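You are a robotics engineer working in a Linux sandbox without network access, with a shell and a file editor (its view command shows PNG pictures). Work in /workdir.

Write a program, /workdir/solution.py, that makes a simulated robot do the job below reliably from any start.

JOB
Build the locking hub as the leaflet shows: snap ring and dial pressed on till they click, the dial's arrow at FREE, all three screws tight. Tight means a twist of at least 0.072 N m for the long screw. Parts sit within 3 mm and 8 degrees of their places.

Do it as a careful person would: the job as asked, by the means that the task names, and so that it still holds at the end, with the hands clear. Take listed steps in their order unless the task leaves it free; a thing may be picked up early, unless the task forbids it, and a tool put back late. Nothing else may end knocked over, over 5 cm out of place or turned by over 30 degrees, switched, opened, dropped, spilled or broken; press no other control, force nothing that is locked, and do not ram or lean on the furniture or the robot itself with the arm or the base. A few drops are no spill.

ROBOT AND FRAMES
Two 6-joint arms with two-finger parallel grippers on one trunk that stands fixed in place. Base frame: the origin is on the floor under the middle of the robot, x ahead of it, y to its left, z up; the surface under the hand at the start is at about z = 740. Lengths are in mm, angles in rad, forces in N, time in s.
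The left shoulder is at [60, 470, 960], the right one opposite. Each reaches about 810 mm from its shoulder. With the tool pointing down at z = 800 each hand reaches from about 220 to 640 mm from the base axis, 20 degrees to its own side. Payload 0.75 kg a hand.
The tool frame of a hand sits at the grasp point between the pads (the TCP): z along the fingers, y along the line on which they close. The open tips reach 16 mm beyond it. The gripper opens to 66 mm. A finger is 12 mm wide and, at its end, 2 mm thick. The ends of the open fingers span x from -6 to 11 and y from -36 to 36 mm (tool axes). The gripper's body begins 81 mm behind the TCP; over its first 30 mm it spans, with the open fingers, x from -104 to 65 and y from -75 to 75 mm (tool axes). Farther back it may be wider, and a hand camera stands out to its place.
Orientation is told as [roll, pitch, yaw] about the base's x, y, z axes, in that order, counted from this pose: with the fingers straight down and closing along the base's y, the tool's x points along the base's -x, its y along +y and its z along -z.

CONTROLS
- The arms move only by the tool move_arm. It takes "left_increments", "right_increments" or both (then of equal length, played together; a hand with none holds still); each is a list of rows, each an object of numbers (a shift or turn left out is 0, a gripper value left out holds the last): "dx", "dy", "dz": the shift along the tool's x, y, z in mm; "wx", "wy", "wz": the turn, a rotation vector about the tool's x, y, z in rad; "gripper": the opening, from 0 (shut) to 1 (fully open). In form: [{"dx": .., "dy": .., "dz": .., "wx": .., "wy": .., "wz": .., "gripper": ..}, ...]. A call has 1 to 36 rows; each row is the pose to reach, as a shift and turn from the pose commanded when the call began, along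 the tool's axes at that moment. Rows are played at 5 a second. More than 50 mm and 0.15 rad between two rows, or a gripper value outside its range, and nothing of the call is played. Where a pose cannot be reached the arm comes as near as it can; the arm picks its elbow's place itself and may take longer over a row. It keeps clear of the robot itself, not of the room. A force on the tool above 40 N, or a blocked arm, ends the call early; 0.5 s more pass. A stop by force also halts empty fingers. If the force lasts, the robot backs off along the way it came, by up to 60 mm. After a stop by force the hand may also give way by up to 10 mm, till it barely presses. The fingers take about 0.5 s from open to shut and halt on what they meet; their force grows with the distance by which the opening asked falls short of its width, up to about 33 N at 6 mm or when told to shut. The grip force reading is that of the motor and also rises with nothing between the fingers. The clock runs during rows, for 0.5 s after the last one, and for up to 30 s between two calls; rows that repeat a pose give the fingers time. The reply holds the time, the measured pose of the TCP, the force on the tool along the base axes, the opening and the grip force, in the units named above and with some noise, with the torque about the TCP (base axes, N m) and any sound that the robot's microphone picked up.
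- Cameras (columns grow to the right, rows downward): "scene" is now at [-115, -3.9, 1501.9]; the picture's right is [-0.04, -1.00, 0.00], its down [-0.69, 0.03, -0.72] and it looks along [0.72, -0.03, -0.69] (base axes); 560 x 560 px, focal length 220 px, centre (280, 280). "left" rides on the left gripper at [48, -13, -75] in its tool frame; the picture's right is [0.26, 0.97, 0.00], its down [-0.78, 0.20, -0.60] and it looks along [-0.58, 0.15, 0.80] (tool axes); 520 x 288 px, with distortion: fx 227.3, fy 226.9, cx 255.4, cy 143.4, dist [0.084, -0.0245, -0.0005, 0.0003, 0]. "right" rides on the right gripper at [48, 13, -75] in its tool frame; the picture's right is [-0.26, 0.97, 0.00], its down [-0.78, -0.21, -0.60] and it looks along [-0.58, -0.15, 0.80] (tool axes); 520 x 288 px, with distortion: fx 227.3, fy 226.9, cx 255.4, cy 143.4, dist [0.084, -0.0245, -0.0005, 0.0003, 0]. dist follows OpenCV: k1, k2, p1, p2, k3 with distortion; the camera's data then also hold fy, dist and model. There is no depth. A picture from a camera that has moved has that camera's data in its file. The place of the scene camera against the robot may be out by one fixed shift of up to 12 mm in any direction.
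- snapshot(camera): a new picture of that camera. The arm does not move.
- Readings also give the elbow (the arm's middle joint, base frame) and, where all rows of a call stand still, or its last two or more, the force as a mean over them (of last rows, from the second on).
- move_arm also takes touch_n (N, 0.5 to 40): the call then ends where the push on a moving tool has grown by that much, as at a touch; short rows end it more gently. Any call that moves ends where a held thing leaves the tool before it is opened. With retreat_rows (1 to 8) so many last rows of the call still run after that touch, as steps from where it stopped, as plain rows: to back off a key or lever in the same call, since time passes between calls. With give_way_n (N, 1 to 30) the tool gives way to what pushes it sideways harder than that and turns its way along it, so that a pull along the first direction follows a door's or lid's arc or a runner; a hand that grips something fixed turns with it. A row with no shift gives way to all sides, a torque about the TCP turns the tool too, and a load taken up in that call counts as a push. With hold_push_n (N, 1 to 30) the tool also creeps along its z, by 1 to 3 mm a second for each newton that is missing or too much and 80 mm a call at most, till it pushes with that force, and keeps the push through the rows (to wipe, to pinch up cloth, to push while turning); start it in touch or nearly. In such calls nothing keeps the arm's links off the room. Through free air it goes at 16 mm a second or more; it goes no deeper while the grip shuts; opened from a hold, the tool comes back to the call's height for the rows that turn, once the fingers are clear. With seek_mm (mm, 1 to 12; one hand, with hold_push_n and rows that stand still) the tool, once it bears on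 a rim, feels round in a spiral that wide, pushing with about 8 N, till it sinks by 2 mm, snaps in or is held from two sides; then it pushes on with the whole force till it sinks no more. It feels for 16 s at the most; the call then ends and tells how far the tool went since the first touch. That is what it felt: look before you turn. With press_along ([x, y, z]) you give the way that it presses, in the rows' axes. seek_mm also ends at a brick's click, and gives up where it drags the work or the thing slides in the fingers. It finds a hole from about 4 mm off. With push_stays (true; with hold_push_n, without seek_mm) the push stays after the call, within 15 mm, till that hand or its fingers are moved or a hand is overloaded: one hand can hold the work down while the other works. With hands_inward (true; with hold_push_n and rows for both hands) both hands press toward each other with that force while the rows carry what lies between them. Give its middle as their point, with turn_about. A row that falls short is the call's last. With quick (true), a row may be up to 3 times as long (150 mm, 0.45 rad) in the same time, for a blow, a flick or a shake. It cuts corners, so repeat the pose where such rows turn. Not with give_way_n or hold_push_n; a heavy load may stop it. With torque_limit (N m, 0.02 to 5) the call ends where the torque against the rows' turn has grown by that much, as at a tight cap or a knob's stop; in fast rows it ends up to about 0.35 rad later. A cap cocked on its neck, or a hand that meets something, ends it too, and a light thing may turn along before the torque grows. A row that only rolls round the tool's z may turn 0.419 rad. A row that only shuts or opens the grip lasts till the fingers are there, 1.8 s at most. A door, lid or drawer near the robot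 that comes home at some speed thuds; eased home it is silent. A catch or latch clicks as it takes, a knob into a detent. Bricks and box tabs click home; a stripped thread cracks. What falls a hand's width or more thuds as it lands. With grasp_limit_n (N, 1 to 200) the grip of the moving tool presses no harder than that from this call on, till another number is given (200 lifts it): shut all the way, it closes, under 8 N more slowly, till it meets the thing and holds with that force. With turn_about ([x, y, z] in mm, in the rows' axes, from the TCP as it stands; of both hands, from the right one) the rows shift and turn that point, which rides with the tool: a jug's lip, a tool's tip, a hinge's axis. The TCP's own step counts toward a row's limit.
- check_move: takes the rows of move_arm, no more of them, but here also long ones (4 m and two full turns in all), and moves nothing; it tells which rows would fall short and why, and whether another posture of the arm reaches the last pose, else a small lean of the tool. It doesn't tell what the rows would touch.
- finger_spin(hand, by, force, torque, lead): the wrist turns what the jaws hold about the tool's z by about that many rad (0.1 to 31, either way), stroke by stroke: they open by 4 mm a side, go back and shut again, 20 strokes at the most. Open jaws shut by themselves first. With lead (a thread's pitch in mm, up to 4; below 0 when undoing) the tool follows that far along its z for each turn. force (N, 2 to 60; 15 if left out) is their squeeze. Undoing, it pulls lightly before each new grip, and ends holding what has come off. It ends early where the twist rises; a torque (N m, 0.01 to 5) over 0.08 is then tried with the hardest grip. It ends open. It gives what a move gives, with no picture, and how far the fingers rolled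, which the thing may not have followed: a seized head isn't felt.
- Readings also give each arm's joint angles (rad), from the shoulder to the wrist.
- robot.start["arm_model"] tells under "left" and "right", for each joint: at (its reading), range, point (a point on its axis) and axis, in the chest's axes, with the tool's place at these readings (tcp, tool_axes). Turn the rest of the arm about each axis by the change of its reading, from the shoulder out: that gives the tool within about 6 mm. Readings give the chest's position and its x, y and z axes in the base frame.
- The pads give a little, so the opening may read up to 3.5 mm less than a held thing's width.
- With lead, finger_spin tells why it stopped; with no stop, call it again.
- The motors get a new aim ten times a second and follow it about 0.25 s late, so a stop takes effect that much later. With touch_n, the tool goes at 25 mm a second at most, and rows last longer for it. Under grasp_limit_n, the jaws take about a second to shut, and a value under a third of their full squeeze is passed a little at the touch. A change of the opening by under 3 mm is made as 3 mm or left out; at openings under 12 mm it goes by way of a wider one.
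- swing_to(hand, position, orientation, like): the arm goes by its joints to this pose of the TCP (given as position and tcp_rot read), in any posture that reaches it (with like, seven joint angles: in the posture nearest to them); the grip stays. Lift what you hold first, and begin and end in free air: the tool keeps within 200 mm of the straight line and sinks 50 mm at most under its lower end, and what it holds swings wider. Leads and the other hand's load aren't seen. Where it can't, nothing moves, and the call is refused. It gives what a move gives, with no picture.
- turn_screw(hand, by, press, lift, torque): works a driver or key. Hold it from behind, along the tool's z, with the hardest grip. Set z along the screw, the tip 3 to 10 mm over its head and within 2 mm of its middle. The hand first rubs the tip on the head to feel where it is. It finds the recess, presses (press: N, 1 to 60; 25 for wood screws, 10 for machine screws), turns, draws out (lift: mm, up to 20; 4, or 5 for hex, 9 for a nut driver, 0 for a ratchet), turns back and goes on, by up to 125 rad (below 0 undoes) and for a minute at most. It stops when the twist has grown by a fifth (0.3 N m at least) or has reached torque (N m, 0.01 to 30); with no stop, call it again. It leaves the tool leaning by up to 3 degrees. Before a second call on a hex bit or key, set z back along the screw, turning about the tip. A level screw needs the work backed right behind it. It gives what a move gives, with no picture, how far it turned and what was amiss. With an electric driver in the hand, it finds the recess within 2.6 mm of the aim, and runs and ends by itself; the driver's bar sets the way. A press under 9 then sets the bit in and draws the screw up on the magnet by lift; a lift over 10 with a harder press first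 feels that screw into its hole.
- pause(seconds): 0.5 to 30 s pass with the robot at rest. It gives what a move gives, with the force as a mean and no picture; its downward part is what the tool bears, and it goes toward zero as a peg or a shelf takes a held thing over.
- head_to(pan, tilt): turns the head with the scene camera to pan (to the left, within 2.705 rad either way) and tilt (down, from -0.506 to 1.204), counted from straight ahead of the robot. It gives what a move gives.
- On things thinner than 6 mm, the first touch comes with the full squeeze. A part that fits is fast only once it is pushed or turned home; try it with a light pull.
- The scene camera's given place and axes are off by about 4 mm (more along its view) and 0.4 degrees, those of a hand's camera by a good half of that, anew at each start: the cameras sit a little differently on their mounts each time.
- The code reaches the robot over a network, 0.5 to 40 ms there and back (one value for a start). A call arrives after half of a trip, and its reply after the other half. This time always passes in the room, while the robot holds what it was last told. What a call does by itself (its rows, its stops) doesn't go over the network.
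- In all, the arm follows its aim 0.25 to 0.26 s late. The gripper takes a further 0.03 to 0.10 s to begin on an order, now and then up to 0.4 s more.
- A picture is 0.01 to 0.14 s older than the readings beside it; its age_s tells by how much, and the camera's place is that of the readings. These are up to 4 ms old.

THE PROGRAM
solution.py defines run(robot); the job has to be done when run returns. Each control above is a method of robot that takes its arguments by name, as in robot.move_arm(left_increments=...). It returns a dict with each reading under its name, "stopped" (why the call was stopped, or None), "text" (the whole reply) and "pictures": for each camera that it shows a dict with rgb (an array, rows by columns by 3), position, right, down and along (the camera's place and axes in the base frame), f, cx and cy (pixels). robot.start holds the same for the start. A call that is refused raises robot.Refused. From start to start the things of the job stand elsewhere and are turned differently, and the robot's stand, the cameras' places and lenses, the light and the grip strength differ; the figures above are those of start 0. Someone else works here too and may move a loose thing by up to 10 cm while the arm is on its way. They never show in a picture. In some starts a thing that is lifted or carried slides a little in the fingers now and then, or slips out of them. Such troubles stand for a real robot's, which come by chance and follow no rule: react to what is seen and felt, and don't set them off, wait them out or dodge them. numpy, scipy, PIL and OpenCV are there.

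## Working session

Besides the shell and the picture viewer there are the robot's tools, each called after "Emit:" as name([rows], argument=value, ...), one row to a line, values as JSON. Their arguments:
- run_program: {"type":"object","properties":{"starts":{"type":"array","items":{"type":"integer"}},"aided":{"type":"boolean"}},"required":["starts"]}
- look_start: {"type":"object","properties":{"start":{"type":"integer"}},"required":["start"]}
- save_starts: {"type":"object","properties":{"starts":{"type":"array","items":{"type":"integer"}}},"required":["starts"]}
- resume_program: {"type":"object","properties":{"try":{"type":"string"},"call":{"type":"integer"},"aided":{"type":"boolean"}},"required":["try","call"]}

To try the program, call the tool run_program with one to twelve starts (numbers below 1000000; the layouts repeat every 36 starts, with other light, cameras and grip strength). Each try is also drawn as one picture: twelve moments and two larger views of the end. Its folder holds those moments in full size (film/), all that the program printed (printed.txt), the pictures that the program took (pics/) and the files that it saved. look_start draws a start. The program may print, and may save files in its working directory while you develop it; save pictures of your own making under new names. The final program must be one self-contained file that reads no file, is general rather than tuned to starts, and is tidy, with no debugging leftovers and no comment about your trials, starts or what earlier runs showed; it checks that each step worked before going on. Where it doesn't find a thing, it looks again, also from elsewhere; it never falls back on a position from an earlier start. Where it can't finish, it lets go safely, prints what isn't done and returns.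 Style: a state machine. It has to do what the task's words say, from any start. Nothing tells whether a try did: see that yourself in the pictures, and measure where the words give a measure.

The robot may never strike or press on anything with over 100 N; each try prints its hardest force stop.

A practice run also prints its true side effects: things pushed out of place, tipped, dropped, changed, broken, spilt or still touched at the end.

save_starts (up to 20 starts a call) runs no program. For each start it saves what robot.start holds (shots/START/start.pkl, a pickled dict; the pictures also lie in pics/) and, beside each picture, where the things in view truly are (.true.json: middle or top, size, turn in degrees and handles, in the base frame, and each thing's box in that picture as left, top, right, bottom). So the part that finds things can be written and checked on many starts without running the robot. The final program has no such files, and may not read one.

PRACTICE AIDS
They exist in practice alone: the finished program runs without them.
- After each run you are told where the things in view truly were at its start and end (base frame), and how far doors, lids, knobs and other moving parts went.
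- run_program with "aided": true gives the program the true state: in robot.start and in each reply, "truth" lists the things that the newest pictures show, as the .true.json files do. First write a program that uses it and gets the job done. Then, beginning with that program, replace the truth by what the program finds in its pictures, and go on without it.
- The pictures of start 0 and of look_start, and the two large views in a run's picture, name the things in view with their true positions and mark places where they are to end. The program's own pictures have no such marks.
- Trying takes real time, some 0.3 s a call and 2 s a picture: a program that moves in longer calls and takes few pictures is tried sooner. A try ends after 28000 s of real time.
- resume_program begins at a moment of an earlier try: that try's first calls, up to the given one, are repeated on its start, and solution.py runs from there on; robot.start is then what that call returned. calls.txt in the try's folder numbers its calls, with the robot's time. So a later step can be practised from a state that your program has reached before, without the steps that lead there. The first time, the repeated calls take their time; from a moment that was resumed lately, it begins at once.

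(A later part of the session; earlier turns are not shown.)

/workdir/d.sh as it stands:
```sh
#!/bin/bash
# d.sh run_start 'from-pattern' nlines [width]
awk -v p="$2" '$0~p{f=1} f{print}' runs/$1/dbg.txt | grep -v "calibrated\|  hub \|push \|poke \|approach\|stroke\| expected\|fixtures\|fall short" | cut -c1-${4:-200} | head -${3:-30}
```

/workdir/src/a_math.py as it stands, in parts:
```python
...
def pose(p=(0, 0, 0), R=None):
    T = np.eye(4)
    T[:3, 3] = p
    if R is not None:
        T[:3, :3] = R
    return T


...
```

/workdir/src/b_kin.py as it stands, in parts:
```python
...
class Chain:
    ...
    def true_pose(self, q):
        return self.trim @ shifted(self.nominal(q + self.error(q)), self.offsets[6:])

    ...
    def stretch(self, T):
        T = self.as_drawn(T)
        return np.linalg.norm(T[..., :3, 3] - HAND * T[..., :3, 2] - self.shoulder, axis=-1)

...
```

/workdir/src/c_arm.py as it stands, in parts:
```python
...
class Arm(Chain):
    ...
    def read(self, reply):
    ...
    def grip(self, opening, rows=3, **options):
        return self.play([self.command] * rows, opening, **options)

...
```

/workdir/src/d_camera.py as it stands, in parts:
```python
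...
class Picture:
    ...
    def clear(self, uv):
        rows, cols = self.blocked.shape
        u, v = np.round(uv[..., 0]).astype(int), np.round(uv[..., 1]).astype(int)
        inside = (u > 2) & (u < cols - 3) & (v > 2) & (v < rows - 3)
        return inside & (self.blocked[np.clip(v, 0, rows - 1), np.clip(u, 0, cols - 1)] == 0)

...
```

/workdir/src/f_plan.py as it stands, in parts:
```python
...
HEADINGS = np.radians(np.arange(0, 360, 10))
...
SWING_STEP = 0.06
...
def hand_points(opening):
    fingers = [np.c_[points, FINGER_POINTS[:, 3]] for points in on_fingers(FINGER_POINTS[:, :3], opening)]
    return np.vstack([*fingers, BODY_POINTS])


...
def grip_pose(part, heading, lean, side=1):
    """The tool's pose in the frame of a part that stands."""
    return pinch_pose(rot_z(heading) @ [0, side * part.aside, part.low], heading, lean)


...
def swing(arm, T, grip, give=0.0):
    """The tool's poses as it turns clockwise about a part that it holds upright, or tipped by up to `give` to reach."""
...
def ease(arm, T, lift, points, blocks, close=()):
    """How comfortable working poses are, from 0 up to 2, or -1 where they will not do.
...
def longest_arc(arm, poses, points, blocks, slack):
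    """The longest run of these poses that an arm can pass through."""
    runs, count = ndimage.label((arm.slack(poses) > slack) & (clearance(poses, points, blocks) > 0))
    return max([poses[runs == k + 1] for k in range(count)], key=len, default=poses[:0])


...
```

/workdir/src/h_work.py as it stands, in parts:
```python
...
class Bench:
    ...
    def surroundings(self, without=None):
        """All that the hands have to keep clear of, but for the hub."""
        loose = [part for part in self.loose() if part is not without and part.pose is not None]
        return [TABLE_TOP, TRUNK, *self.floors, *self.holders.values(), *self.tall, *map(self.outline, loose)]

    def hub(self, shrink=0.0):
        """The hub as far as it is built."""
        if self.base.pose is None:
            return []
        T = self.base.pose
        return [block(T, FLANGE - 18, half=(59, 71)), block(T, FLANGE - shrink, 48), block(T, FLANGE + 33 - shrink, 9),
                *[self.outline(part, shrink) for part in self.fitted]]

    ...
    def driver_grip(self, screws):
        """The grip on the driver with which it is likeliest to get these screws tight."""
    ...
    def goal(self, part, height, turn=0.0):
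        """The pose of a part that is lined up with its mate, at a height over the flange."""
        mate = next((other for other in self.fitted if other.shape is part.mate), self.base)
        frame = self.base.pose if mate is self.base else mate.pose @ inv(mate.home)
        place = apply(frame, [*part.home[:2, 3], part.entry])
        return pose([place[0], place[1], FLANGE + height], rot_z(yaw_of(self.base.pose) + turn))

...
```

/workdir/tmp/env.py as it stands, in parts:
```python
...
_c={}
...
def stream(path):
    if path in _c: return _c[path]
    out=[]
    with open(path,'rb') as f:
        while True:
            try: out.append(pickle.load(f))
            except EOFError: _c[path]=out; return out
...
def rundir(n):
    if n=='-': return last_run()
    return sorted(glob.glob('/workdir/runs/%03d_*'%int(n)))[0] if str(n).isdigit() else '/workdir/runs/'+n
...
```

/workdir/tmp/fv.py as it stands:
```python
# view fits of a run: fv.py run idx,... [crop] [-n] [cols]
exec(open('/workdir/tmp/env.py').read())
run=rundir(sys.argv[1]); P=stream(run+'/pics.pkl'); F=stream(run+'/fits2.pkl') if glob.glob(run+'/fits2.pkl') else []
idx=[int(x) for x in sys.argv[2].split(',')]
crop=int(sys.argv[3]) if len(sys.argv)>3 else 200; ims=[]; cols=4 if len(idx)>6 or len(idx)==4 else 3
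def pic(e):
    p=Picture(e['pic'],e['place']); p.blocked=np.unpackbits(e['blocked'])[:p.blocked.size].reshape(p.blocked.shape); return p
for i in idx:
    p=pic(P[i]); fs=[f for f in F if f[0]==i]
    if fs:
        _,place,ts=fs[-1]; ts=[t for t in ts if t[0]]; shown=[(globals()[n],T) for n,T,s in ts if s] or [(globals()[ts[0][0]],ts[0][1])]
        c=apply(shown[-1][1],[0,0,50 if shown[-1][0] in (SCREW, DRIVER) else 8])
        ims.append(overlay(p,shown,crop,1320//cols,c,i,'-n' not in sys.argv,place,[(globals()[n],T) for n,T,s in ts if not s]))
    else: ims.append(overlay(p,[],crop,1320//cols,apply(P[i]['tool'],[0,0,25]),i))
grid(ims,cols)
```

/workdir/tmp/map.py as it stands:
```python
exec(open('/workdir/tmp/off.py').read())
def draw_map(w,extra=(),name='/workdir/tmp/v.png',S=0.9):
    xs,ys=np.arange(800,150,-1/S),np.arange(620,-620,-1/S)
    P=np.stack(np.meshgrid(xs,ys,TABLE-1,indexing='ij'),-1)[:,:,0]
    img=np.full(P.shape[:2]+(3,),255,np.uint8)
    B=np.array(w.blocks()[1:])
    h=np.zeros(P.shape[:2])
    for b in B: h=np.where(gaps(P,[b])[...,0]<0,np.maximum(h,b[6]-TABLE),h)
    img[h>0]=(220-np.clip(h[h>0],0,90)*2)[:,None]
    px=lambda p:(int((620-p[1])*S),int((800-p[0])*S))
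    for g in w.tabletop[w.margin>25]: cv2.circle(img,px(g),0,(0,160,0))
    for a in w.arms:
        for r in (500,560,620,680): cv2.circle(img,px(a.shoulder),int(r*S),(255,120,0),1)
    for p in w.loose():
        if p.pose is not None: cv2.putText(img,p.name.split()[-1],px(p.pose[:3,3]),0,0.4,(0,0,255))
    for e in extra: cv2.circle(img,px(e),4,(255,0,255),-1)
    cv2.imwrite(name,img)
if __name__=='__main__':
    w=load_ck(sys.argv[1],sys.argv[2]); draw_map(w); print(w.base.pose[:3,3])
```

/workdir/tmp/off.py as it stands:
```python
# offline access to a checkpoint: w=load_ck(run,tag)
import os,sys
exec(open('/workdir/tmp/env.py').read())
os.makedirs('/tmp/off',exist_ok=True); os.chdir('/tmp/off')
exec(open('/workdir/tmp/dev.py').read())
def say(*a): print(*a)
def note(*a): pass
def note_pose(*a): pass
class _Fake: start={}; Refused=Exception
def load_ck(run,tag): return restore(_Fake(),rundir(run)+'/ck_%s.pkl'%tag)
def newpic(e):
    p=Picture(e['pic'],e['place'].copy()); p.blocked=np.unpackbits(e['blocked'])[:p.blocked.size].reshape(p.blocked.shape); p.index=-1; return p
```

```bash
cd /workdir && export OMP_NUM_THREADS=1 OPENBLAS_NUM_THREADS=1 && ./d.sh 064_start30 '== h9' 22 190; python3 tmp/fv.py 064_start30 165,166,167,168,169,170,208,209; cp tmp/v.png tmp/v1.png; python3 tmp/map.py 064_start20 c9; cp tmp/v.png tmp/v2.png;  python3 tmp/map.py 064_start28 c9; python3 -c "
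import cv2,numpy as np
cv2.imwrite('tmp/v2.png',np.vstack([cv2.imread('tmp/v2.png'),cv2.imread('tmp/v.png')]))"
```

```text
== h9 call 688 t 988 real 1788
  hand pics [165, 166] part [0.7  0.77] hub [0.82 0.83 0.76 0.7  0.   0.7  0.   0.71] w 39.0 slid [ 0.   0.1 -0.1  0.1  0.2  0.1]
    off [-0.4  0.  60.9  0.3 -0.5  0.1] cams [-1.  -0.2 -0.1  0.   0.1 -0. ] [ 0.3 -0.   0.5  0.  -0.  -0. ] 
  hand pics [167, 168] part [0.72 0.71] hub [0.86 0.8  0.72 0.67 0.   0.56 0.03 0.  ] w 39.0 slid [ 0.   0.1 -0.1  0.3 -0.  -0.1]
    off [ 0.5  0.1 49.8  0.6 -0.4  0.2] cams [ 0.  -0.3  0.4  0.  -0.2 -0.1] [-0.4  0.3 -0.4 -0.   0.   0. ] 
== i9 call 703 t 1013 real 1850
  inspect pics [169, 170] part [0.06 0.34] hub [0.8  0.81 0.5  0.68 0.   0.36 0.11 0.03] off [ 0.2 -1.2  7.   8.5 -2.  -2.5] 
== n9 call 710 t 1023 real 1890
TROUBLE Trouble the hub cover is not seen on the hub in inspect setbacks 0 t 1023
 sought hub cover 0.18 0 None 
  inspect pics [208, 209] part [0.16 0.42] hub [0.69 0.82 0.37 0.59 0.   0.22 0.1  0.  ] off [-1.5 -0.  11.9 -3.7 -8.5 27.9] 
== n9 call 834 t 1204 real 2142
TROUBLE Trouble the hub cover is not seen on the hub in inspect setbacks 3 t 1204
 sought hub cover 0.16 0 None 
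  inspect pics [247, 248] part [0.11 0.36] hub [0.8  0.9  0.5  0.68 0.   0.03 0.08 0.2 ] off [ 0.8 -1.2  5.8  5.9  4.2 26.9] 
== n9 call 958 t 1391 real 2400
TROUBLE Trouble the hub cover is not seen on the hub in inspect setbacks 6 t 1391
 sought hub cover 0.18 0 None 
 sought hub cover 0.17 0 None 
  inspect pics [322, 323] part [0.12 0.34] hub [0.76 0.82 0.52 0.57 0.   0.64 0.07 1.  ] off [ 1.3  0.7 13.5  8.   2.4 24.2] 
== n9 call 1193 t 1718 real 2772
TROUBLE Trouble the hub cover is not seen on the hub in inspect setbacks 9 t 1718
[544.8  133.06 770.  ]
[492.15 -16.39 770.  ]
```

View /workdir/tmp/v1.png

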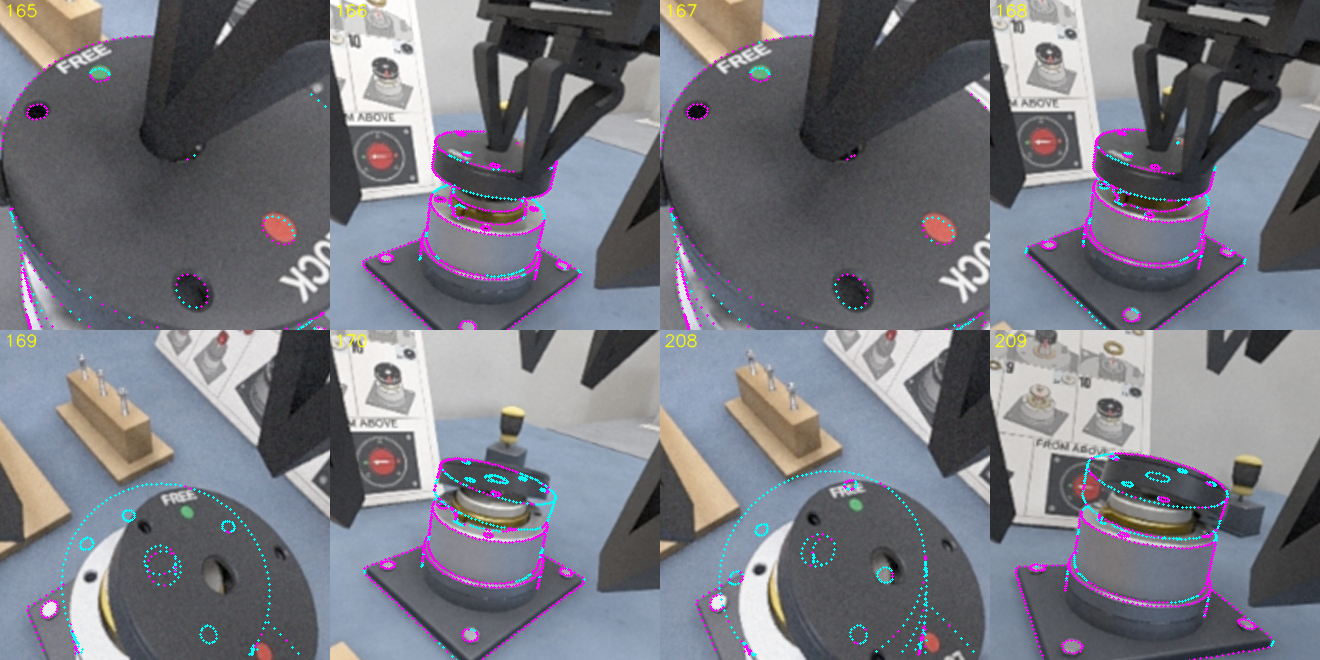

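View /workdir/tmp/v2.png

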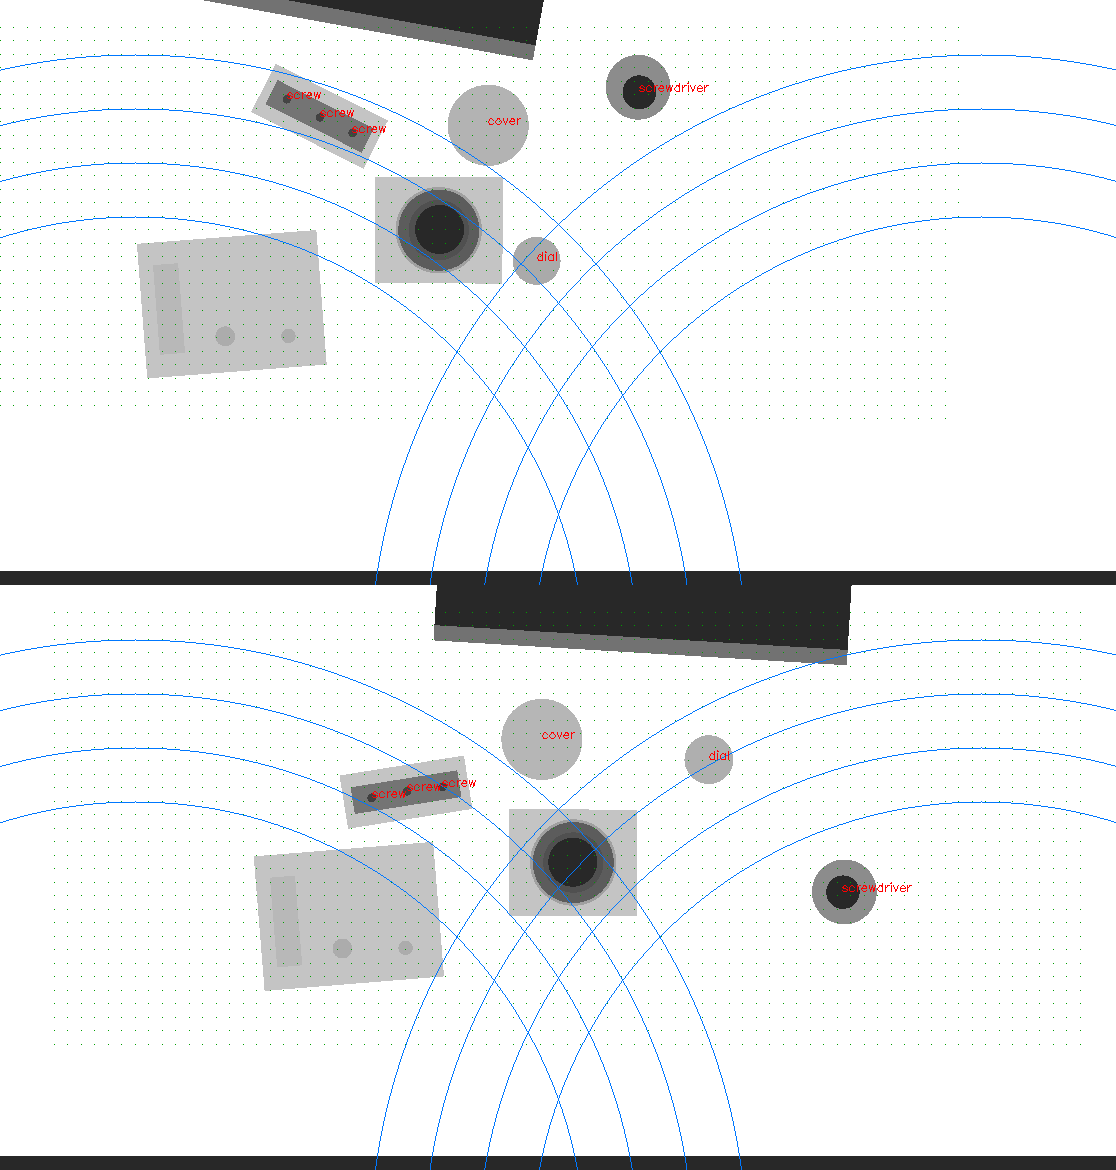

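```bash
cd /workdir && export OMP_NUM_THREADS=1 OPENBLAS_NUM_THREADS=1; ./d.sh 064_start21 'STUDY driver' 190 165 | grep -v "^ *\(push\|hub \|calibrated\| expected\|approach\|stroke\)" | cut -c1-165 | head -130
```

```text
STUDY driver pic 303 score 0.81 change 6 cross 116 cost 0.12
PLAN stubby screwdriver left worth 3.60 at [ 515. -152.  750.] tilt 0.01 lean 1.05 heading -54 turn 0 None False  t 2081
  first pic 304 score 0.79 [ 0.5 -0.5 -4.5  0.3  0.5  0.2] 
  second pic 305 score [0.77 0.49] [ 0.7  0.8  0.8  0.4 -0.   0. ] [ 514.   -150.91  746.02]
  miss [ 1.31  0.39 -0.25]
  width 35.5 force 33.0
  hand pics [306] part [0.51] hub [] w 35.5 slid [-7.7 -1.6  0.6 -1.2  4.8 -1.4]
  odds [(10, np.float64(0.86)), (11, np.float64(0.97)), (12, np.float64(0.77))] pivot 0.09
== d11_1 call 1312 t 2106 real 3822
TIGHTEN 11 arc 117 from -111 start -163 cross 0 
  hand pics [310, 308, 311] part [0.5  0.63 0.64] hub [0.   0.72 0.81 0.   0.56 0.52 0.   0.   0.   0.   0.66 0.53 0.   0.77 0.73] w 35.5 slid [ 4.6  2.2  0.1  1.5 -
    off [ 5.6  2.  71.3  1.6 -3.3  0.8] cams [-0.1  0.3  0.6 -0.   0.  -0. ] [ 1.1  0.1  0.5  0.  -0.1  0. ] [-0.3  0.6  0.  -0.  -0.  -0. ] 
  hand pics [312, 313] part [0.45 0.87] hub [0.   0.81 0.   0.5  0.   0.   0.   0.54 0.   0.74] w 35.5 slid [ 2.  -0.1  0.2 -0.2 -1.   0.5]
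    off [ 1.   0.  62.1 -0.  -0.9  0.6] cams [ 0.4  0.   2.3  0.1  0.1 -0. ] [ 0.2 -0.3 -0.2 -0.  -0.  -0. ] 
    swept from -164 to 141 of 140 tip [-0.9  0.8 58.8] h 59.3 tq [-0.09, -0.11, 0.42] F [ 2. -4.  4.] w 35.5
  hand pics [314] part [0.53] hub [] w 35.5 slid [-5.  -1.5  0.  -0.9  2.9 -0.3]
   tight False 
  odds [(10, np.float64(0.89)), (11, np.float64(0.91)), (12, np.float64(0.87))] pivot 0.07
== d11_2 call 1340 t 2150 real 3913
TIGHTEN 11 arc 117 from -110 start -114 cross 0 
  hand pics [318, 316, 319] part [0.51 0.58 0.73] hub [0.   0.83 0.75 0.   0.5  0.58 0.   0.   0.   0.   0.55 0.63 0.   0.69 0.79] w 35.5 slid [ 0.7  0.3  0.6 -0.   
    off [ 1.4 -0.2 69.5 -0.5  0.7 -0. ] cams [ 0.6 -0.8  2.3  0.1  0.1 -0. ] [-0.4 -0.  -0.5 -0.  -0.   0. ] [ 0.   0.1 -0.1 -0.  -0.  -0. ] 
  hand pics [320, 321] part [0.53 0.75] hub [0.   0.76 0.   0.58 0.   0.   0.   0.6  0.   0.78] w 35.5 slid [-3.8 -1.3 -0.3 -0.9  2.4 -0.4]
    off [-2.9 -1.1 61.7 -0.2  2.3 -0.2] cams [-0.9 -0.2  0.6  0.  -0.   0. ] [-0.2  0.2  0.  -0.  -0.  -0. ] 
  hand pics [322, 323] part [0.54 0.64] hub [0.   0.76 0.   0.62 0.   0.   0.   0.62 0.   0.81] w 35.5 slid [ 0.   0.1 -0.1  0.1 -0.1  0.1]
    off [ 0.5  0.4 59.1  0.5 -0.4 -0.2] cams [ 0.1  0.1  0.4  0.  -0.  -0. ] [ 0.1 -0.  -0.2  0.  -0.1 -0. ] 
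    swept from -114 to 136 of 136 tip [-8.8  4.8 49.1] h 57.0 tq [-0.07, -0.1, 0.06] F [ 2. -4. -3.] w 35.5
  hand pics [324] part [0.52] hub [] w 35.5 slid [ 3.5  1.   0.1  0.8 -3.   0.3]
   tight False 
  odds [(10, np.float64(0.89)), (12, np.float64(0.89))] pivot 0.06
== d12_1 call 1376 t 2210 real 4064
TIGHTEN 12 arc 113 from -119 start -125 cross 42 
  hand pics [328, 326, 329] part [0.52 0.61 0.73] hub [0.   0.8  0.8  0.   0.6  0.54 0.   0.   0.   0.   0.47 0.61 0.   0.79 0.8 ] w 34.9 slid [ 1.3  0.6 -0.1  0.5 -
    off [-0.8  0.3 71.9  1.7 -1.2  0.5] cams [-0.8 -0.   2.1 -0.1  0.  -0. ] [ 0.1  0.1  0.3 -0.  -0.   0. ] [ 0.  -0.  -0.4  0.  -0.  -0. ] 
  hand pics [330, 331] part [0.53 0.72] hub [0.   0.79 0.   0.48 0.   0.   0.   0.66 0.81 0.82] w 34.9 slid [-1.4 -0.3 -0.  -0.1  1.   0.3]
    off [ 0.9  0.3 61.2  1.   0.5 -0.1] cams [-0.4 -0.2  0.1 -0.1 -0.  -0. ] [-0.  -0.1  0.1  0.  -0.  -0. ] 
    swept from -126 to 132 of 132 tip [-13.7   0.8  47.1] h 59.8 tq [-0.17, -0.02, 0.1] F [ 2. -7. -5.] w 34.9
  hand pics [332] part [0.61] hub [] w 34.9 slid [ 5.2  1.4  0.   1.2 -4.2 -0.6]
   tight False 
  odds [(10, np.float64(0.89)), (12, np.float64(0.74))] pivot 0.02
== d10_1 call 1415 t 2267 real 4283
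TIGHTEN 10 arc 100 from -125 start -167 cross -4 
  hand pics [336, 334, 337] part [0.56 0.72 0.78] hub [0.   0.78 0.78 0.   0.55 0.58 0.   0.   0.   0.   0.53 0.59 0.   0.81 0.76] w 34.9 slid [ 0.7  0.1  0.   0.1 -
    off [ 0.  -1.1 72.2 -0.1 -0.8 -1. ] cams [ 0.   0.5  2.2 -0.  -0.   0. ] [ 0.5  0.2  0.5 -0.  -0.   0. ] [ 0.1  0.2  0.  -0.   0.  -0. ] 
  hand pics [338, 339] part [0.57 0.85] hub [0.   0.79 0.   0.59 0.   0.   0.   0.64 0.   0.75] w 34.9 slid [ 0.   0.   0.   0.   0.  -0.4]
    off [-1.  -0.6 60.9  0.2  0.1 -0.1] cams [-0.1  0.3  0.6 -0.  -0.   0. ] [-0.2  0.3  0.2 -0.   0.  -0. ] 
    swept from -166 to 141 of 141 tip [-0.9  0.6 58.2] h 58.5 tq [-0.09, -0.23, 0.41] F [ 3. -4.  5.] w 34.2
  hand pics [340] part [0.56] hub [] w 34.2 slid [ 2.   0.1 -0.3  0.2 -1.9  1. ]
   tight False 
  odds [(10, np.float64(0.74)), (12, np.float64(0.75))] pivot 0.06
== d12_2 call 1443 t 2302 real 4405
TIGHTEN 12 arc 103 from -125 start -136 cross 42 
  NO CHECKED WAY
TROUBLE Trouble the hand was stopped on its way in tighten setbacks 1 t 2319
  hand pics [343] part [0.52] hub [] w 33.3 slid [-6.1 -0.9  1.8 -0.3  2.7 -0.1]
  hand pics [344] part [0.59] hub [] w 33.3 slid [-7.9 -2.2  0.2 -1.2  4.7 -0.8]
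   stowed 
STUDY 11 left pic 347 score 0.91 cross -42 cost 0.01 
STUDY 12 left pic 349 score 0.96 cross 41 cost 0.01 
STUDY driver pic 350 score 0.65 change 13 cross 128 cost 0.03
PLAN stubby screwdriver left worth 3.76 at [ 515. -152.  746.] tilt 0.02 lean 1.10 heading -62 turn 0 None False  t 2409
  first pic 351 score 0.67 [-1.1  0.5  0.2  0.3  4.8 -0.7] 
  second pic 352 score [0.65 0.41] [ 0.3  0.   0.7  0.3 -0.2  0. ] [ 515.48 -152.7   746.93]
  miss [ 0.21 -0.61  0.83]
  width 34.6 force 32.8
  hand pics [353] part [0.6] hub [] w 34.6 slid [-10.5   1.7  -0.    0.7   4.5   0.7]
  odds [(10, np.float64(0.69)), (11, np.float64(1.0)), (12, np.float64(1.01))] pivot 0.08
== d12_3 call 1529 t 2431 real 4565
TIGHTEN 12 arc 110 from -101 start -122 cross 41 
  [1531] STOPPED: stopped in row 5 (left hand): the force on the tool passed its limit at 40 N (the readings are from after the stop); the commanded pose is now the 
TROUBLE Trouble the hand was stopped on its way in tighten setbacks 3 t 2433
  hand pics [354] part [0.55] hub [] w 33.6 slid [-12.2   3.1   1.3   2.3   8.8  -0.1]
   stowed 
STUDY driver pic 356 score 0.56 change -4 cross 124 cost -0.07
PLAN stubby screwdriver left worth 3.69 at [ 515. -154.  752.] tilt 0.10 lean 0.95 heading -46 turn 0 None False  t 2475
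  first pic 357 score 0.79 [ 2.  -0.9 -7.3 -2.1 -3.8  0.3] 
  second pic 358 score [0.82 0.46] [ 0.2 -1.1 -0.5 -0.4 -0.5 -0.2] [ 516.05 -152.19  744.15]
  miss [-0.1   0.62  7.78]
  width 34.9 force 32.8
  [1577] STOPPED: stopped in row 8 (left hand): the force on the tool passed its limit at 40 N (the readings are from after the stop); the commanded pose is now the 
TROUBLE Trouble the hand did not come up freely in pick setbacks 5 t 2499
  [1583] STOPPED: stopped in row 5 (left hand): the force on the tool passed its limit at 40 N (the readings are from after the stop); the commanded pose is now the 
TROUBLE Trouble the hand was stopped on its way in stow setbacks 6 t 2505
  hand pics [359] part [0.57] hub [] w 34.6 slid [-20.   -3.6   1.7  -1.9  10.   -0. ]
  hand pics [360] part [0.55] hub [] w 34.6 slid [ 0.8  0.2  0.3  0.1 -0.7  0.2]
  hand pics [361] part [0.54] hub [] w 34.6 slid [-2.4 -1.1  0.2 -0.8  1.6 -0.3]
  hand pics [362] part [0.53] hub [] w 34.2 slid [-4.  -1.8  0.4 -1.2  2.6  0.4]
  hand pics [363] part [0.54] hub [] w 34.2 slid [-2.  -1.   0.1 -0.7  1.5  0.1]
  hand pics [364] part [0.56] hub [] w 33.9 slid [-8.  -2.2  0.8 -1.4  5.6  0.8]
   stowed 
STUDY driver pic 366 score 0.30 change -2 cross 122 cost -0.12
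PLAN stubby screwdriver left worth 4.31 at [ 519. -153.  744.] tilt 0.23 lean 0.70 heading -55 turn 0 None False  t 2592
  first pic 367 score 0.08 [-22.9  -5.4  -4.3  -0.7  -0.7  -0.1] 
TROUBLE Trouble the stubby screwdriver is not where it was in close_in setbacks 8 t 2605
 sought stubby screwdriver 0.21 0 None 
 sought stubby screwdriver 0.23 0 None 
 sought stubby screwdriver 0.21 0 None 
END t 2967 real 5231 fitted 13 tight 0 troubles 10
```

```bash
cd /workdir && export OMP_NUM_THREADS=1 OPENBLAS_NUM_THREADS=1 && cat > tmp/t21.py <<'EOF'
import glob,re
for d in sorted(glob.glob('/workdir/runs/06[14]_start*')+glob.glob('/workdir/runs/058_start*')):
    L=open(d+'/dbg.txt').read().split('\n'); out=''
    for l in L:
        m=re.match(r'PLAN stubby screwdriver (\w+) worth (\S+) at \[(.*?)\] tilt \S+ lean (\S+)',l)
        if m: out+='\n    %s w%s l%s:'%(m[1][0],m[2],m[4])
        m=re.match(r'TIGHTEN (\d+) arc (\d+)',l)
        if m: out+=' %s/%s'%(m[1][1],m[2])
        m=re.match(r'\s+swept from (\S+) to (\S+) of (\S+) tip \[(.*?)\] h \S+ tq \[(.*?)\]',l)
        if m:
            z=float(m[4].split()[-1]); out+=('o' if z<55 else 's' if m[2]!=m[3] and abs(int(m[2])-int(m[3]))>4 else 'e(%s)'%m[5].split(',')[-1].strip())
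        if l.startswith('   tight'): out+='+' if 'True' in l else '-'
        if l.startswith('TROUBLE') and ('tighten' in l or 'stow' in l or 'screwdriver' in l): out+=' T'
    if out: print(d.split('/')[-1],out.replace('\n    ',' | '))
EOF
python3 tmp/t21.py; cat src/b_kin.py | sed -n 1,114p
```

```text
058_start44  | r w4.15 l0.45: 0/93e(0.01)- 0/96e(0.09)- 1/124e(0.18)- 1/110e(0.01)- 2/175ss+ | r w3.15 l0.45: 0/93ss+ 1/110ss+
058_start47  | r w3.99 l0.90: 0/83 T | r w4.04 l0.90: 0/83 T | r w4.05 l0.90: 0/79ss+ 1/86e(-0.02)- 2/55o- 2/52 T | r w3.05 l0.80: T
058_start48  | r w4.19 l0.30: 0/210ss+ 1/237ss+ 2/275ss+
058_start49  | r w4.19 l0.30: 0/124ss+ 1/172os+ 2/254ss+
058_start51  | r w4.14 l0.45: 0/93ss+ 1/110ss+ 2/172oo+
058_start52  | r w4.07 l0.70: 0/86ss+ 1/96ss+ 2/138ss+
058_start79  | r w3.19 l0.95: 2/100ss+ 1/58ss+ 0/48 T | r w1.36 l1.10: 0/58ss+
058_start81  | r w3.92 l0.90: 1/100e(-0.09)- 1/103o- | r w3.93 l0.90: 1/100e(0.12)- 1/100e(0.09)- 0/86ss+ 2/131e(0.03)- 2/131e(0.13)- T | r w3.07 l0.65: 1/72ss+ 2/120e(0.3)- 2/120ss+
058_start82  | r w3.99 l0.95: 1/86 T | r w4.00 l0.95: 1/86 T | r w4.04 l0.90: 1/79ss+ 2/117ss+ 0/65e(0.1)- 0/79 T | r w2.01 l0.95: 0/62ss+
058_start86  | r w4.03 l0.80: 2/113ss+ 1/65ss+ 0/48ss+
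061_start144  | r w4.37 l0.30: 2/265s- 1/182o- 0/138oo+ 2/265s- 1/179ss+ | r w2.35 l0.30: 2/268s- 2/275ss+
061_start145  | r w3.94 l0.95: 0/76e(0.56)- 2/113ss+ 1/65ss+ 0/48e(0.07)- | r w1.94 l1.00: 0/79ss+
061_start147  | r w4.26 l0.55: 2/182s- 0/113ss+ 1/134ss+ 2/179ss+
061_start149  | r w4.27 l0.60: 2/175ss+ 0/117e(0.15)- 1/134e(0.35)- 1/131 T | r w3.11 l0.85: 1/144ss+ 0/127ss+
061_start150  | r w3.97 l0.90: 0/83e(0.12)- 2/127ss+ 1/86e(0.06)- 1/65se(0.37)- | r w2.65 l0.95: 1/100ss+ 0/86e(0.14)- | r w2.12 l1.00: 0/86ss+
061_start153  | r w3.86 l0.85: 0/89ss+ 2/127ss+ 1/86se(0.33)- 1/86e(0.06)- | r w2.15 l0.75: 1/89ss+
061_start155  | r w4.10 l0.85: 2/127ss+ 1/93ss+ 0/72e(0.08)- 0/72ss+
061_start162  | r w4.23 l0.50: 1/131ss+ 2/172ss+ 0/103ss+
061_start163  | r w4.33 l0.30: 2/237ss+ 1/168ss+ 0/141ss+
064_start21  | l w3.60 l1.05: 1/117e(0.42)- 1/117o- 2/113o- 0/100e(0.41)- 2/103 T | l w3.76 l1.10: 2/110 T | l w3.69 l0.95: T | l w4.31 l0.70: T
064_start22  | r w4.44 l0.30: 2/275ss+ 1/268ss+ 0/223ss+
064_start23  | r w3.81 l0.90: 2/120e(0.1)- 0/76ss+ 1/93ss+ 2/55e(0.07)- | r w2.19 l0.70: 2/117ss+
064_start25  | r w4.25 l0.70: 2/182ss+ 1/144e(-0.1)- 1/148s- 0/127ss+ | r w2.24 l0.40: 1/131ss+
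064_start26  | r w3.67 l0.90: 2/120ss+ 1/86e(0.13)- 1/86se(0.44)- 0/48 T T | r w2.65 l1.00: 1/93ss+ 0/83e(0.02)- | r w2.12 l1.00: 0/79ss+
064_start27  | r w4.23 l0.70: 2/182ss+ 1/148s- 0/127ss+ 1/144s- | r w2.24 l0.40: 1/131ss+
064_start29  | r w2.65 l0.95: 2/96ss+ 1/52ss+ | r w1.53 l1.10: | r w1.54 l1.10: | r w1.54 l1.10: T | r w1.50 l1.10: 0/24ss+
064_start31  | r w2.78 l0.95: 2/107e(0.44)- 1/69ss+ 2/103ss+ | r w1.32 l1.05: 0/65e(0.15)- 0/58e(0.34)- | r w1.70 l1.10: 0/28ss+


# ---------------------------------------------------------------- kinematics

TOOL_DOWN = np.diag([-1.0, 1.0, -1.0])
UPPER_ARM = np.array([59.55, 0.0, 300.0])
FOREARM = 300.0
HAND = 199.75
FULL_STRETCH, EASY_STRETCH = 598.0, 594.0
EASY_LOW = np.array([-2.9, -1.7, 0.2, -2.6, 0.2, -2.93])
EASY_HIGH = np.array([2.9, 1.19, 2.98, 2.6, 2.08, 2.93])
WRIST_SAG = 8e-3
STIFFNESS = np.array([60.0, 280.0, 270.0, 55.0, 110.0, 6.0])


def tool_axes(heading, lean):
    """Fingers pointing down and, by `lean`, forward along `heading`; they close on a level line."""
    return rot_z(heading) @ rot_y(-lean) @ TOOL_DOWN


def heading_of(T):
    return float(np.arctan2(-T[0, 1], T[1, 1]))


class Chain:
    """The joints of one arm.

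    `offsets` holds what the six readings and the shoulder's place are out by, and `trim` the small motion
    that is still to be added where the hand is at work.
    """

    def __init__(self, side):
        self.sign = 1.0 if side == "right" else -1.0
        self.shoulder = np.array([60.0, -470.0 * self.sign, 960.0])
        self.offsets, self.trim = np.zeros(9), np.eye(4)

    def nominal(self, q):
        A = rot_z(self.sign * q[0]) @ rot_y(q[1])
        elbow = self.shoulder + A @ UPPER_ARM
        A = A @ rot_y(q[2])
        wrist = elbow + FOREARM * A[:, 2]
        A = A @ rot_z(self.sign * q[3]) @ rot_y(q[4]) @ rot_z(self.sign * q[5])
        return pose(wrist + HAND * A[:, 2], A)

    def solve(self, T):
        """The joints that give nominal poses, or the stretched arm that comes nearest to them."""
        x, y, z = np.moveaxis(T[..., :3, 3] - HAND * T[..., :3, 2] - self.shoulder, -1, 0)
        upper, bend, d = norm(UPPER_ARM), np.arctan2(UPPER_ARM[0], UPPER_ARM[2]), np.sqrt(x * x + y * y + z * z)
        lift = np.arccos(np.clip((upper ** 2 + d * d - FOREARM ** 2) / (2 * upper * d), -1, 1))
        q0, q1 = np.arctan2(y, x), np.arctan2(np.hypot(x, y), z) - lift - bend
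        q2 = np.arccos(np.clip((d * d - upper ** 2 - FOREARM ** 2) / (2 * upper * FOREARM), -1, 1)) + bend
        c, s, cc, ss = np.cos(q0), np.sin(q0), np.cos(q1 + q2), np.sin(q1 + q2)
        forearm = np.array([[c * cc, s * cc, -ss], [-s, c, 0 * c], [c * ss, s * ss, cc]])
        M = np.einsum("ik...,...kj->ij...", forearm, T[..., :3, :3])
        return np.stack([self.sign * q0, q1, q2, self.sign * np.arctan2(M[1, 2], M[0, 2]),
                         np.arccos(np.clip(M[2, 2], -1, 1)), self.sign * np.arctan2(M[2, 1], -M[2, 0])], -1)

    def error(self, q):
        """True joints less read joints: the offsets, and the wrist giving under the hand's weight."""
        A = rot_y(q[1] + q[2]) @ rot_z(self.sign * q[3])
        moment = np.cross(A @ [np.sin(q[4]), 0, np.cos(q[4])], -UP)
        sag = WRIST_SAG * np.array([0, 0, 0, self.sign * moment @ A[:, 2], moment @ A[:, 1], 0])
        return self.offsets[:6] + sag

    def true_pose(self, q):
        return self.trim @ shifted(self.nominal(q + self.error(q)), self.offsets[6:])

    def as_drawn(self, T):
        """True poses as those of an arm whose shoulder is in its place."""
        return shifted(inv(self.trim) @ T, -self.offsets[6:])

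    def joints(self, T):
        """The joint readings at which the tool truly has this pose."""
        q = self.solve(self.as_drawn(T))
        return q - self.error(q - self.offsets[:6])

    def strain(self, q, point, force, torque):
        """How far the motors' aims must lead the joints to bear on a point of the tool (N and N m, base axes)."""
        T, load = self.nominal(q), np.zeros(6)
        for joint, nudge in enumerate(1e-5 * np.eye(6)):
            S = self.nominal(q + nudge)
            load[joint] = (apply(S, point) - apply(T, point)) @ force / 1000 + rot_log(S[:3, :3] @ T[:3, :3].T) @ torque
        return load / 1e-5 / STIFFNESS

    def azimuth(self, point):
        return float(np.arctan2(point[1] - self.shoulder[1], point[0] - self.shoulder[0]))

    def stretch(self, T):
        T = self.as_drawn(T)
        return np.linalg.norm(T[..., :3, 3] - HAND * T[..., :3, 2] - self.shoulder, axis=-1)

    def slack(self, T):
        """How far poses lie within the arm's easy range, in mm; below zero they lie outside."""
        q, stretch = self.solve(self.as_drawn(T)) - self.offsets[:6], self.stretch(T)
        joints = np.minimum(q - EASY_LOW, EASY_HIGH - q).min(-1)
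        return np.minimum(np.minimum(FULL_STRETCH - stretch, stretch - 190.0), 200.0 * joints)

    def raised(self, T, level):
        """A pose over T at this height at least, drawn toward the shoulder as far as the reach needs."""
        T = shifted(T, UP * max(level - T[2, 3], 0))
        inward = polar(-2.0, self.azimuth(T[:3, 3] - HAND * T[:3, 2]))
        while self.stretch(T) > FULL_STRETCH + 2.0:
            T = shifted(T, inward)
        return T

    def leant(self, T, point, give=0.0):
        """Pose T, tipped about a point of the tool as far as the reach needs, and by up to `give` to ease it."""
        centre = apply(T, point)
        R = rot_exp(polar(0.01, self.azimuth(centre) - np.pi / 2))
        for step in range(30):
            if self.stretch(T) < (EASY_STRETCH if 0.01 * (step + 0.5) < give else FULL_STRETCH + 3.0):
                break
            T = pose(centre + R @ (T[:3, 3] - centre), R @ T[:3, :3])
        return T
```

```bash
cd /workdir && export OMP_NUM_THREADS=1 OPENBLAS_NUM_THREADS=1 && cat > tmp/t22.py <<'EOF'
exec(open('/workdir/tmp/off.py').read())
for r in ['064_start%d'%k for k in (21,22,23,25,26,27,31)]:
    w=load_ck(r,'c0')
    for m in stream(rundir(r)+'/moves.pkl'):
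        if m['stop'] and 'force on the tool' in m['stop']:
            a=w.arms[m['side']=='right']; T0,T,G=(a.true_pose(m[k]) for k in ('q0','q','goal'))
            print(r[-2:],m['call'],m['side'],m['stop'][11:18],'n',m['n'],'from',T0[:3,3].round(),'%.0f'%a.stretch(T0),'at',T[:3,3].round(),'%.0f'%a.stretch(T),'to',G[:3,3].round(),'%.0f'%a.stretch(G),'q',m['q'],'F',m['force'].round())
    _c.clear()
w=load_ck('064_start21','c13'); import copy
for p,c in zip(w.parts[10:13],(-4,0,42)): p.cross=np.radians(c)
both=w.arms
for a in both:
    w.arms=[a]; w.setbacks=0; m=w.driver_grip(w.parts[10:13]); print(a.side,m.worth,np.arccos(-m.grip[2,2]))
    for lean in np.arange(0.3,1.16,0.1):
        g=grip_pose(w.driver,0,lean); grips=np.array([grip_pose(w.driver,h,lean) for h in HEADINGS])
        c=ease(a,w.driver.pose@grips,50,hand_points(w.driver.opening),w.surroundings(w.driver),w.hub())
        print('  %.2f'%lean,'comfort %.2f'%c.max(),[round(np.degrees(SWING_STEP*len(longest_arc(a,swing(a,w.goal(s,60),g,0.07),hand_points(34),w.surroundings(w.driver),2.0)))) for s in w.parts[10:13]])
EOF
python3 tmp/t22.py; grep -h "STOPPED.*force" runs/064_start2[16]/dbg.txt | cut -c1-60
```

```text
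21 1531 left row 5 ( n 28 from [ 506. -133.  846.] 574 at [ 504. -129.  850.] 573 to [410. 100. 952.] 559 q [ 0.87  1.08  0.86  1.16  0.2  -1.11] F [ 0. -1. -1.]
21 1577 left row 8 ( n 8 from [ 507. -145.  841.] 598 at [ 502. -141.  843.] 597 to [ 507. -145.  885.] 598 q [ 0.97  1.2   0.55 -0.32  0.46  0.47] F [-5.  9.  0.]
21 1583 left row 5 ( n 7 from [ 500. -138.  849.] 598 at [ 500. -133.  851.] 598 to [ 505. -143.  915.] 594 q [ 0.97  1.18  0.53 -0.25  0.56  0.39] F [-8. 12. -1.]
23 649 left row 5 ( n 29 from [631.  65. 789.] 572 at [620.  73. 791.] 574 to [397.  60. 819.] 517 q [ 0.65  1.06  0.85 -0.21  0.68  0.35] F [ 4. -3. -1.]
25 904 right row 1 ( n 18 from [534. -20. 846.] 590 at [535. -21. 847.] 591 to [531. -14. 846.] 592 q [ 0.55  1.09  0.64  0.78  1.19 -1.41] F [-5. -3. -0.]
26 1416 right row 3 ( n 15 from [458. 108. 913.] 599 at [449. 108. 912.] 597 to [529.  79. 950.] 598 q [ 1.13  1.07  0.54 -0.72  1.06  1.11] F [ -8. -15.  -2.]
26 1421 right row 5 ( n 18 from [449. 108. 912.] 598 at [458.  93. 915.] 597 to [ 627. -242.  911.] 499 q [ 1.1   1.06  0.54 -0.67  1.1   1.03] F [ -6. -11.  -2.]
31 787 left row 6 ( n 26 from [480. -71. 787.] 579 at [473. -62. 805.] 583 to [521. 111. 860.] 575 q [ 0.83  1.07  0.75  0.35  0.88 -0.46] F [ 3. -4. -3.]
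left 3.5936505599014055 1.0499999999999998
  0.30 comfort -1.00 [275, 275, 275]
  0.40 comfort -1.00 [275, 275, 275]
  0.50 comfort -1.00 [258, 275, 275]
  0.60 comfort -1.00 [241, 275, 275]
  0.70 comfort -1.00 [230, 134, 261]
  0.80 comfort -1.00 [103, 120, 113]
  0.90 comfort -1.00 [100, 120, 110]
  1.00 comfort -1.00 [100, 113, 110]
  1.10 comfort -1.00 [93, 107, 103]
right 3.4093532565002604 0.8999999999999999
  0.30 comfort 2.00 [0, 0, 0]
  0.40 comfort 2.00 [0, 0, 0]
  0.50 comfort 2.00 [0, 0, 65]
  0.60 comfort 2.00 [0, 0, 86]
  0.70 comfort 2.00 [3, 38, 100]
  0.80 comfort 2.00 [52, 58, 107]
  0.90 comfort 2.00 [65, 72, 113]
  1.00 comfort 2.00 [72, 79, 52]
  1.10 comfort 2.00 [31, 34, 52]
  [239] STOPPED: stopped in row 2 (left hand): the force on 
  [555] STOPPED: stopped in row 2 (left hand): the force on 
  [1531] STOPPED: stopped in row 5 (left hand): the force on
  [1577] STOPPED: stopped in row 8 (left hand): the force on
  [1583] STOPPED: stopped in row 5 (left hand): the force on
  [231] STOPPED: stopped in row 2 (left hand): the force on 
  [310] STOPPED: stopped in row 2 (left hand): the force on 
  [327] STOPPED: stopped in row 2 (left hand): the force on 
  [1416] STOPPED: stopped in row 3 (right hand): the force o
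  [1421] STOPPED: stopped in row 5 (right hand): the force o
```

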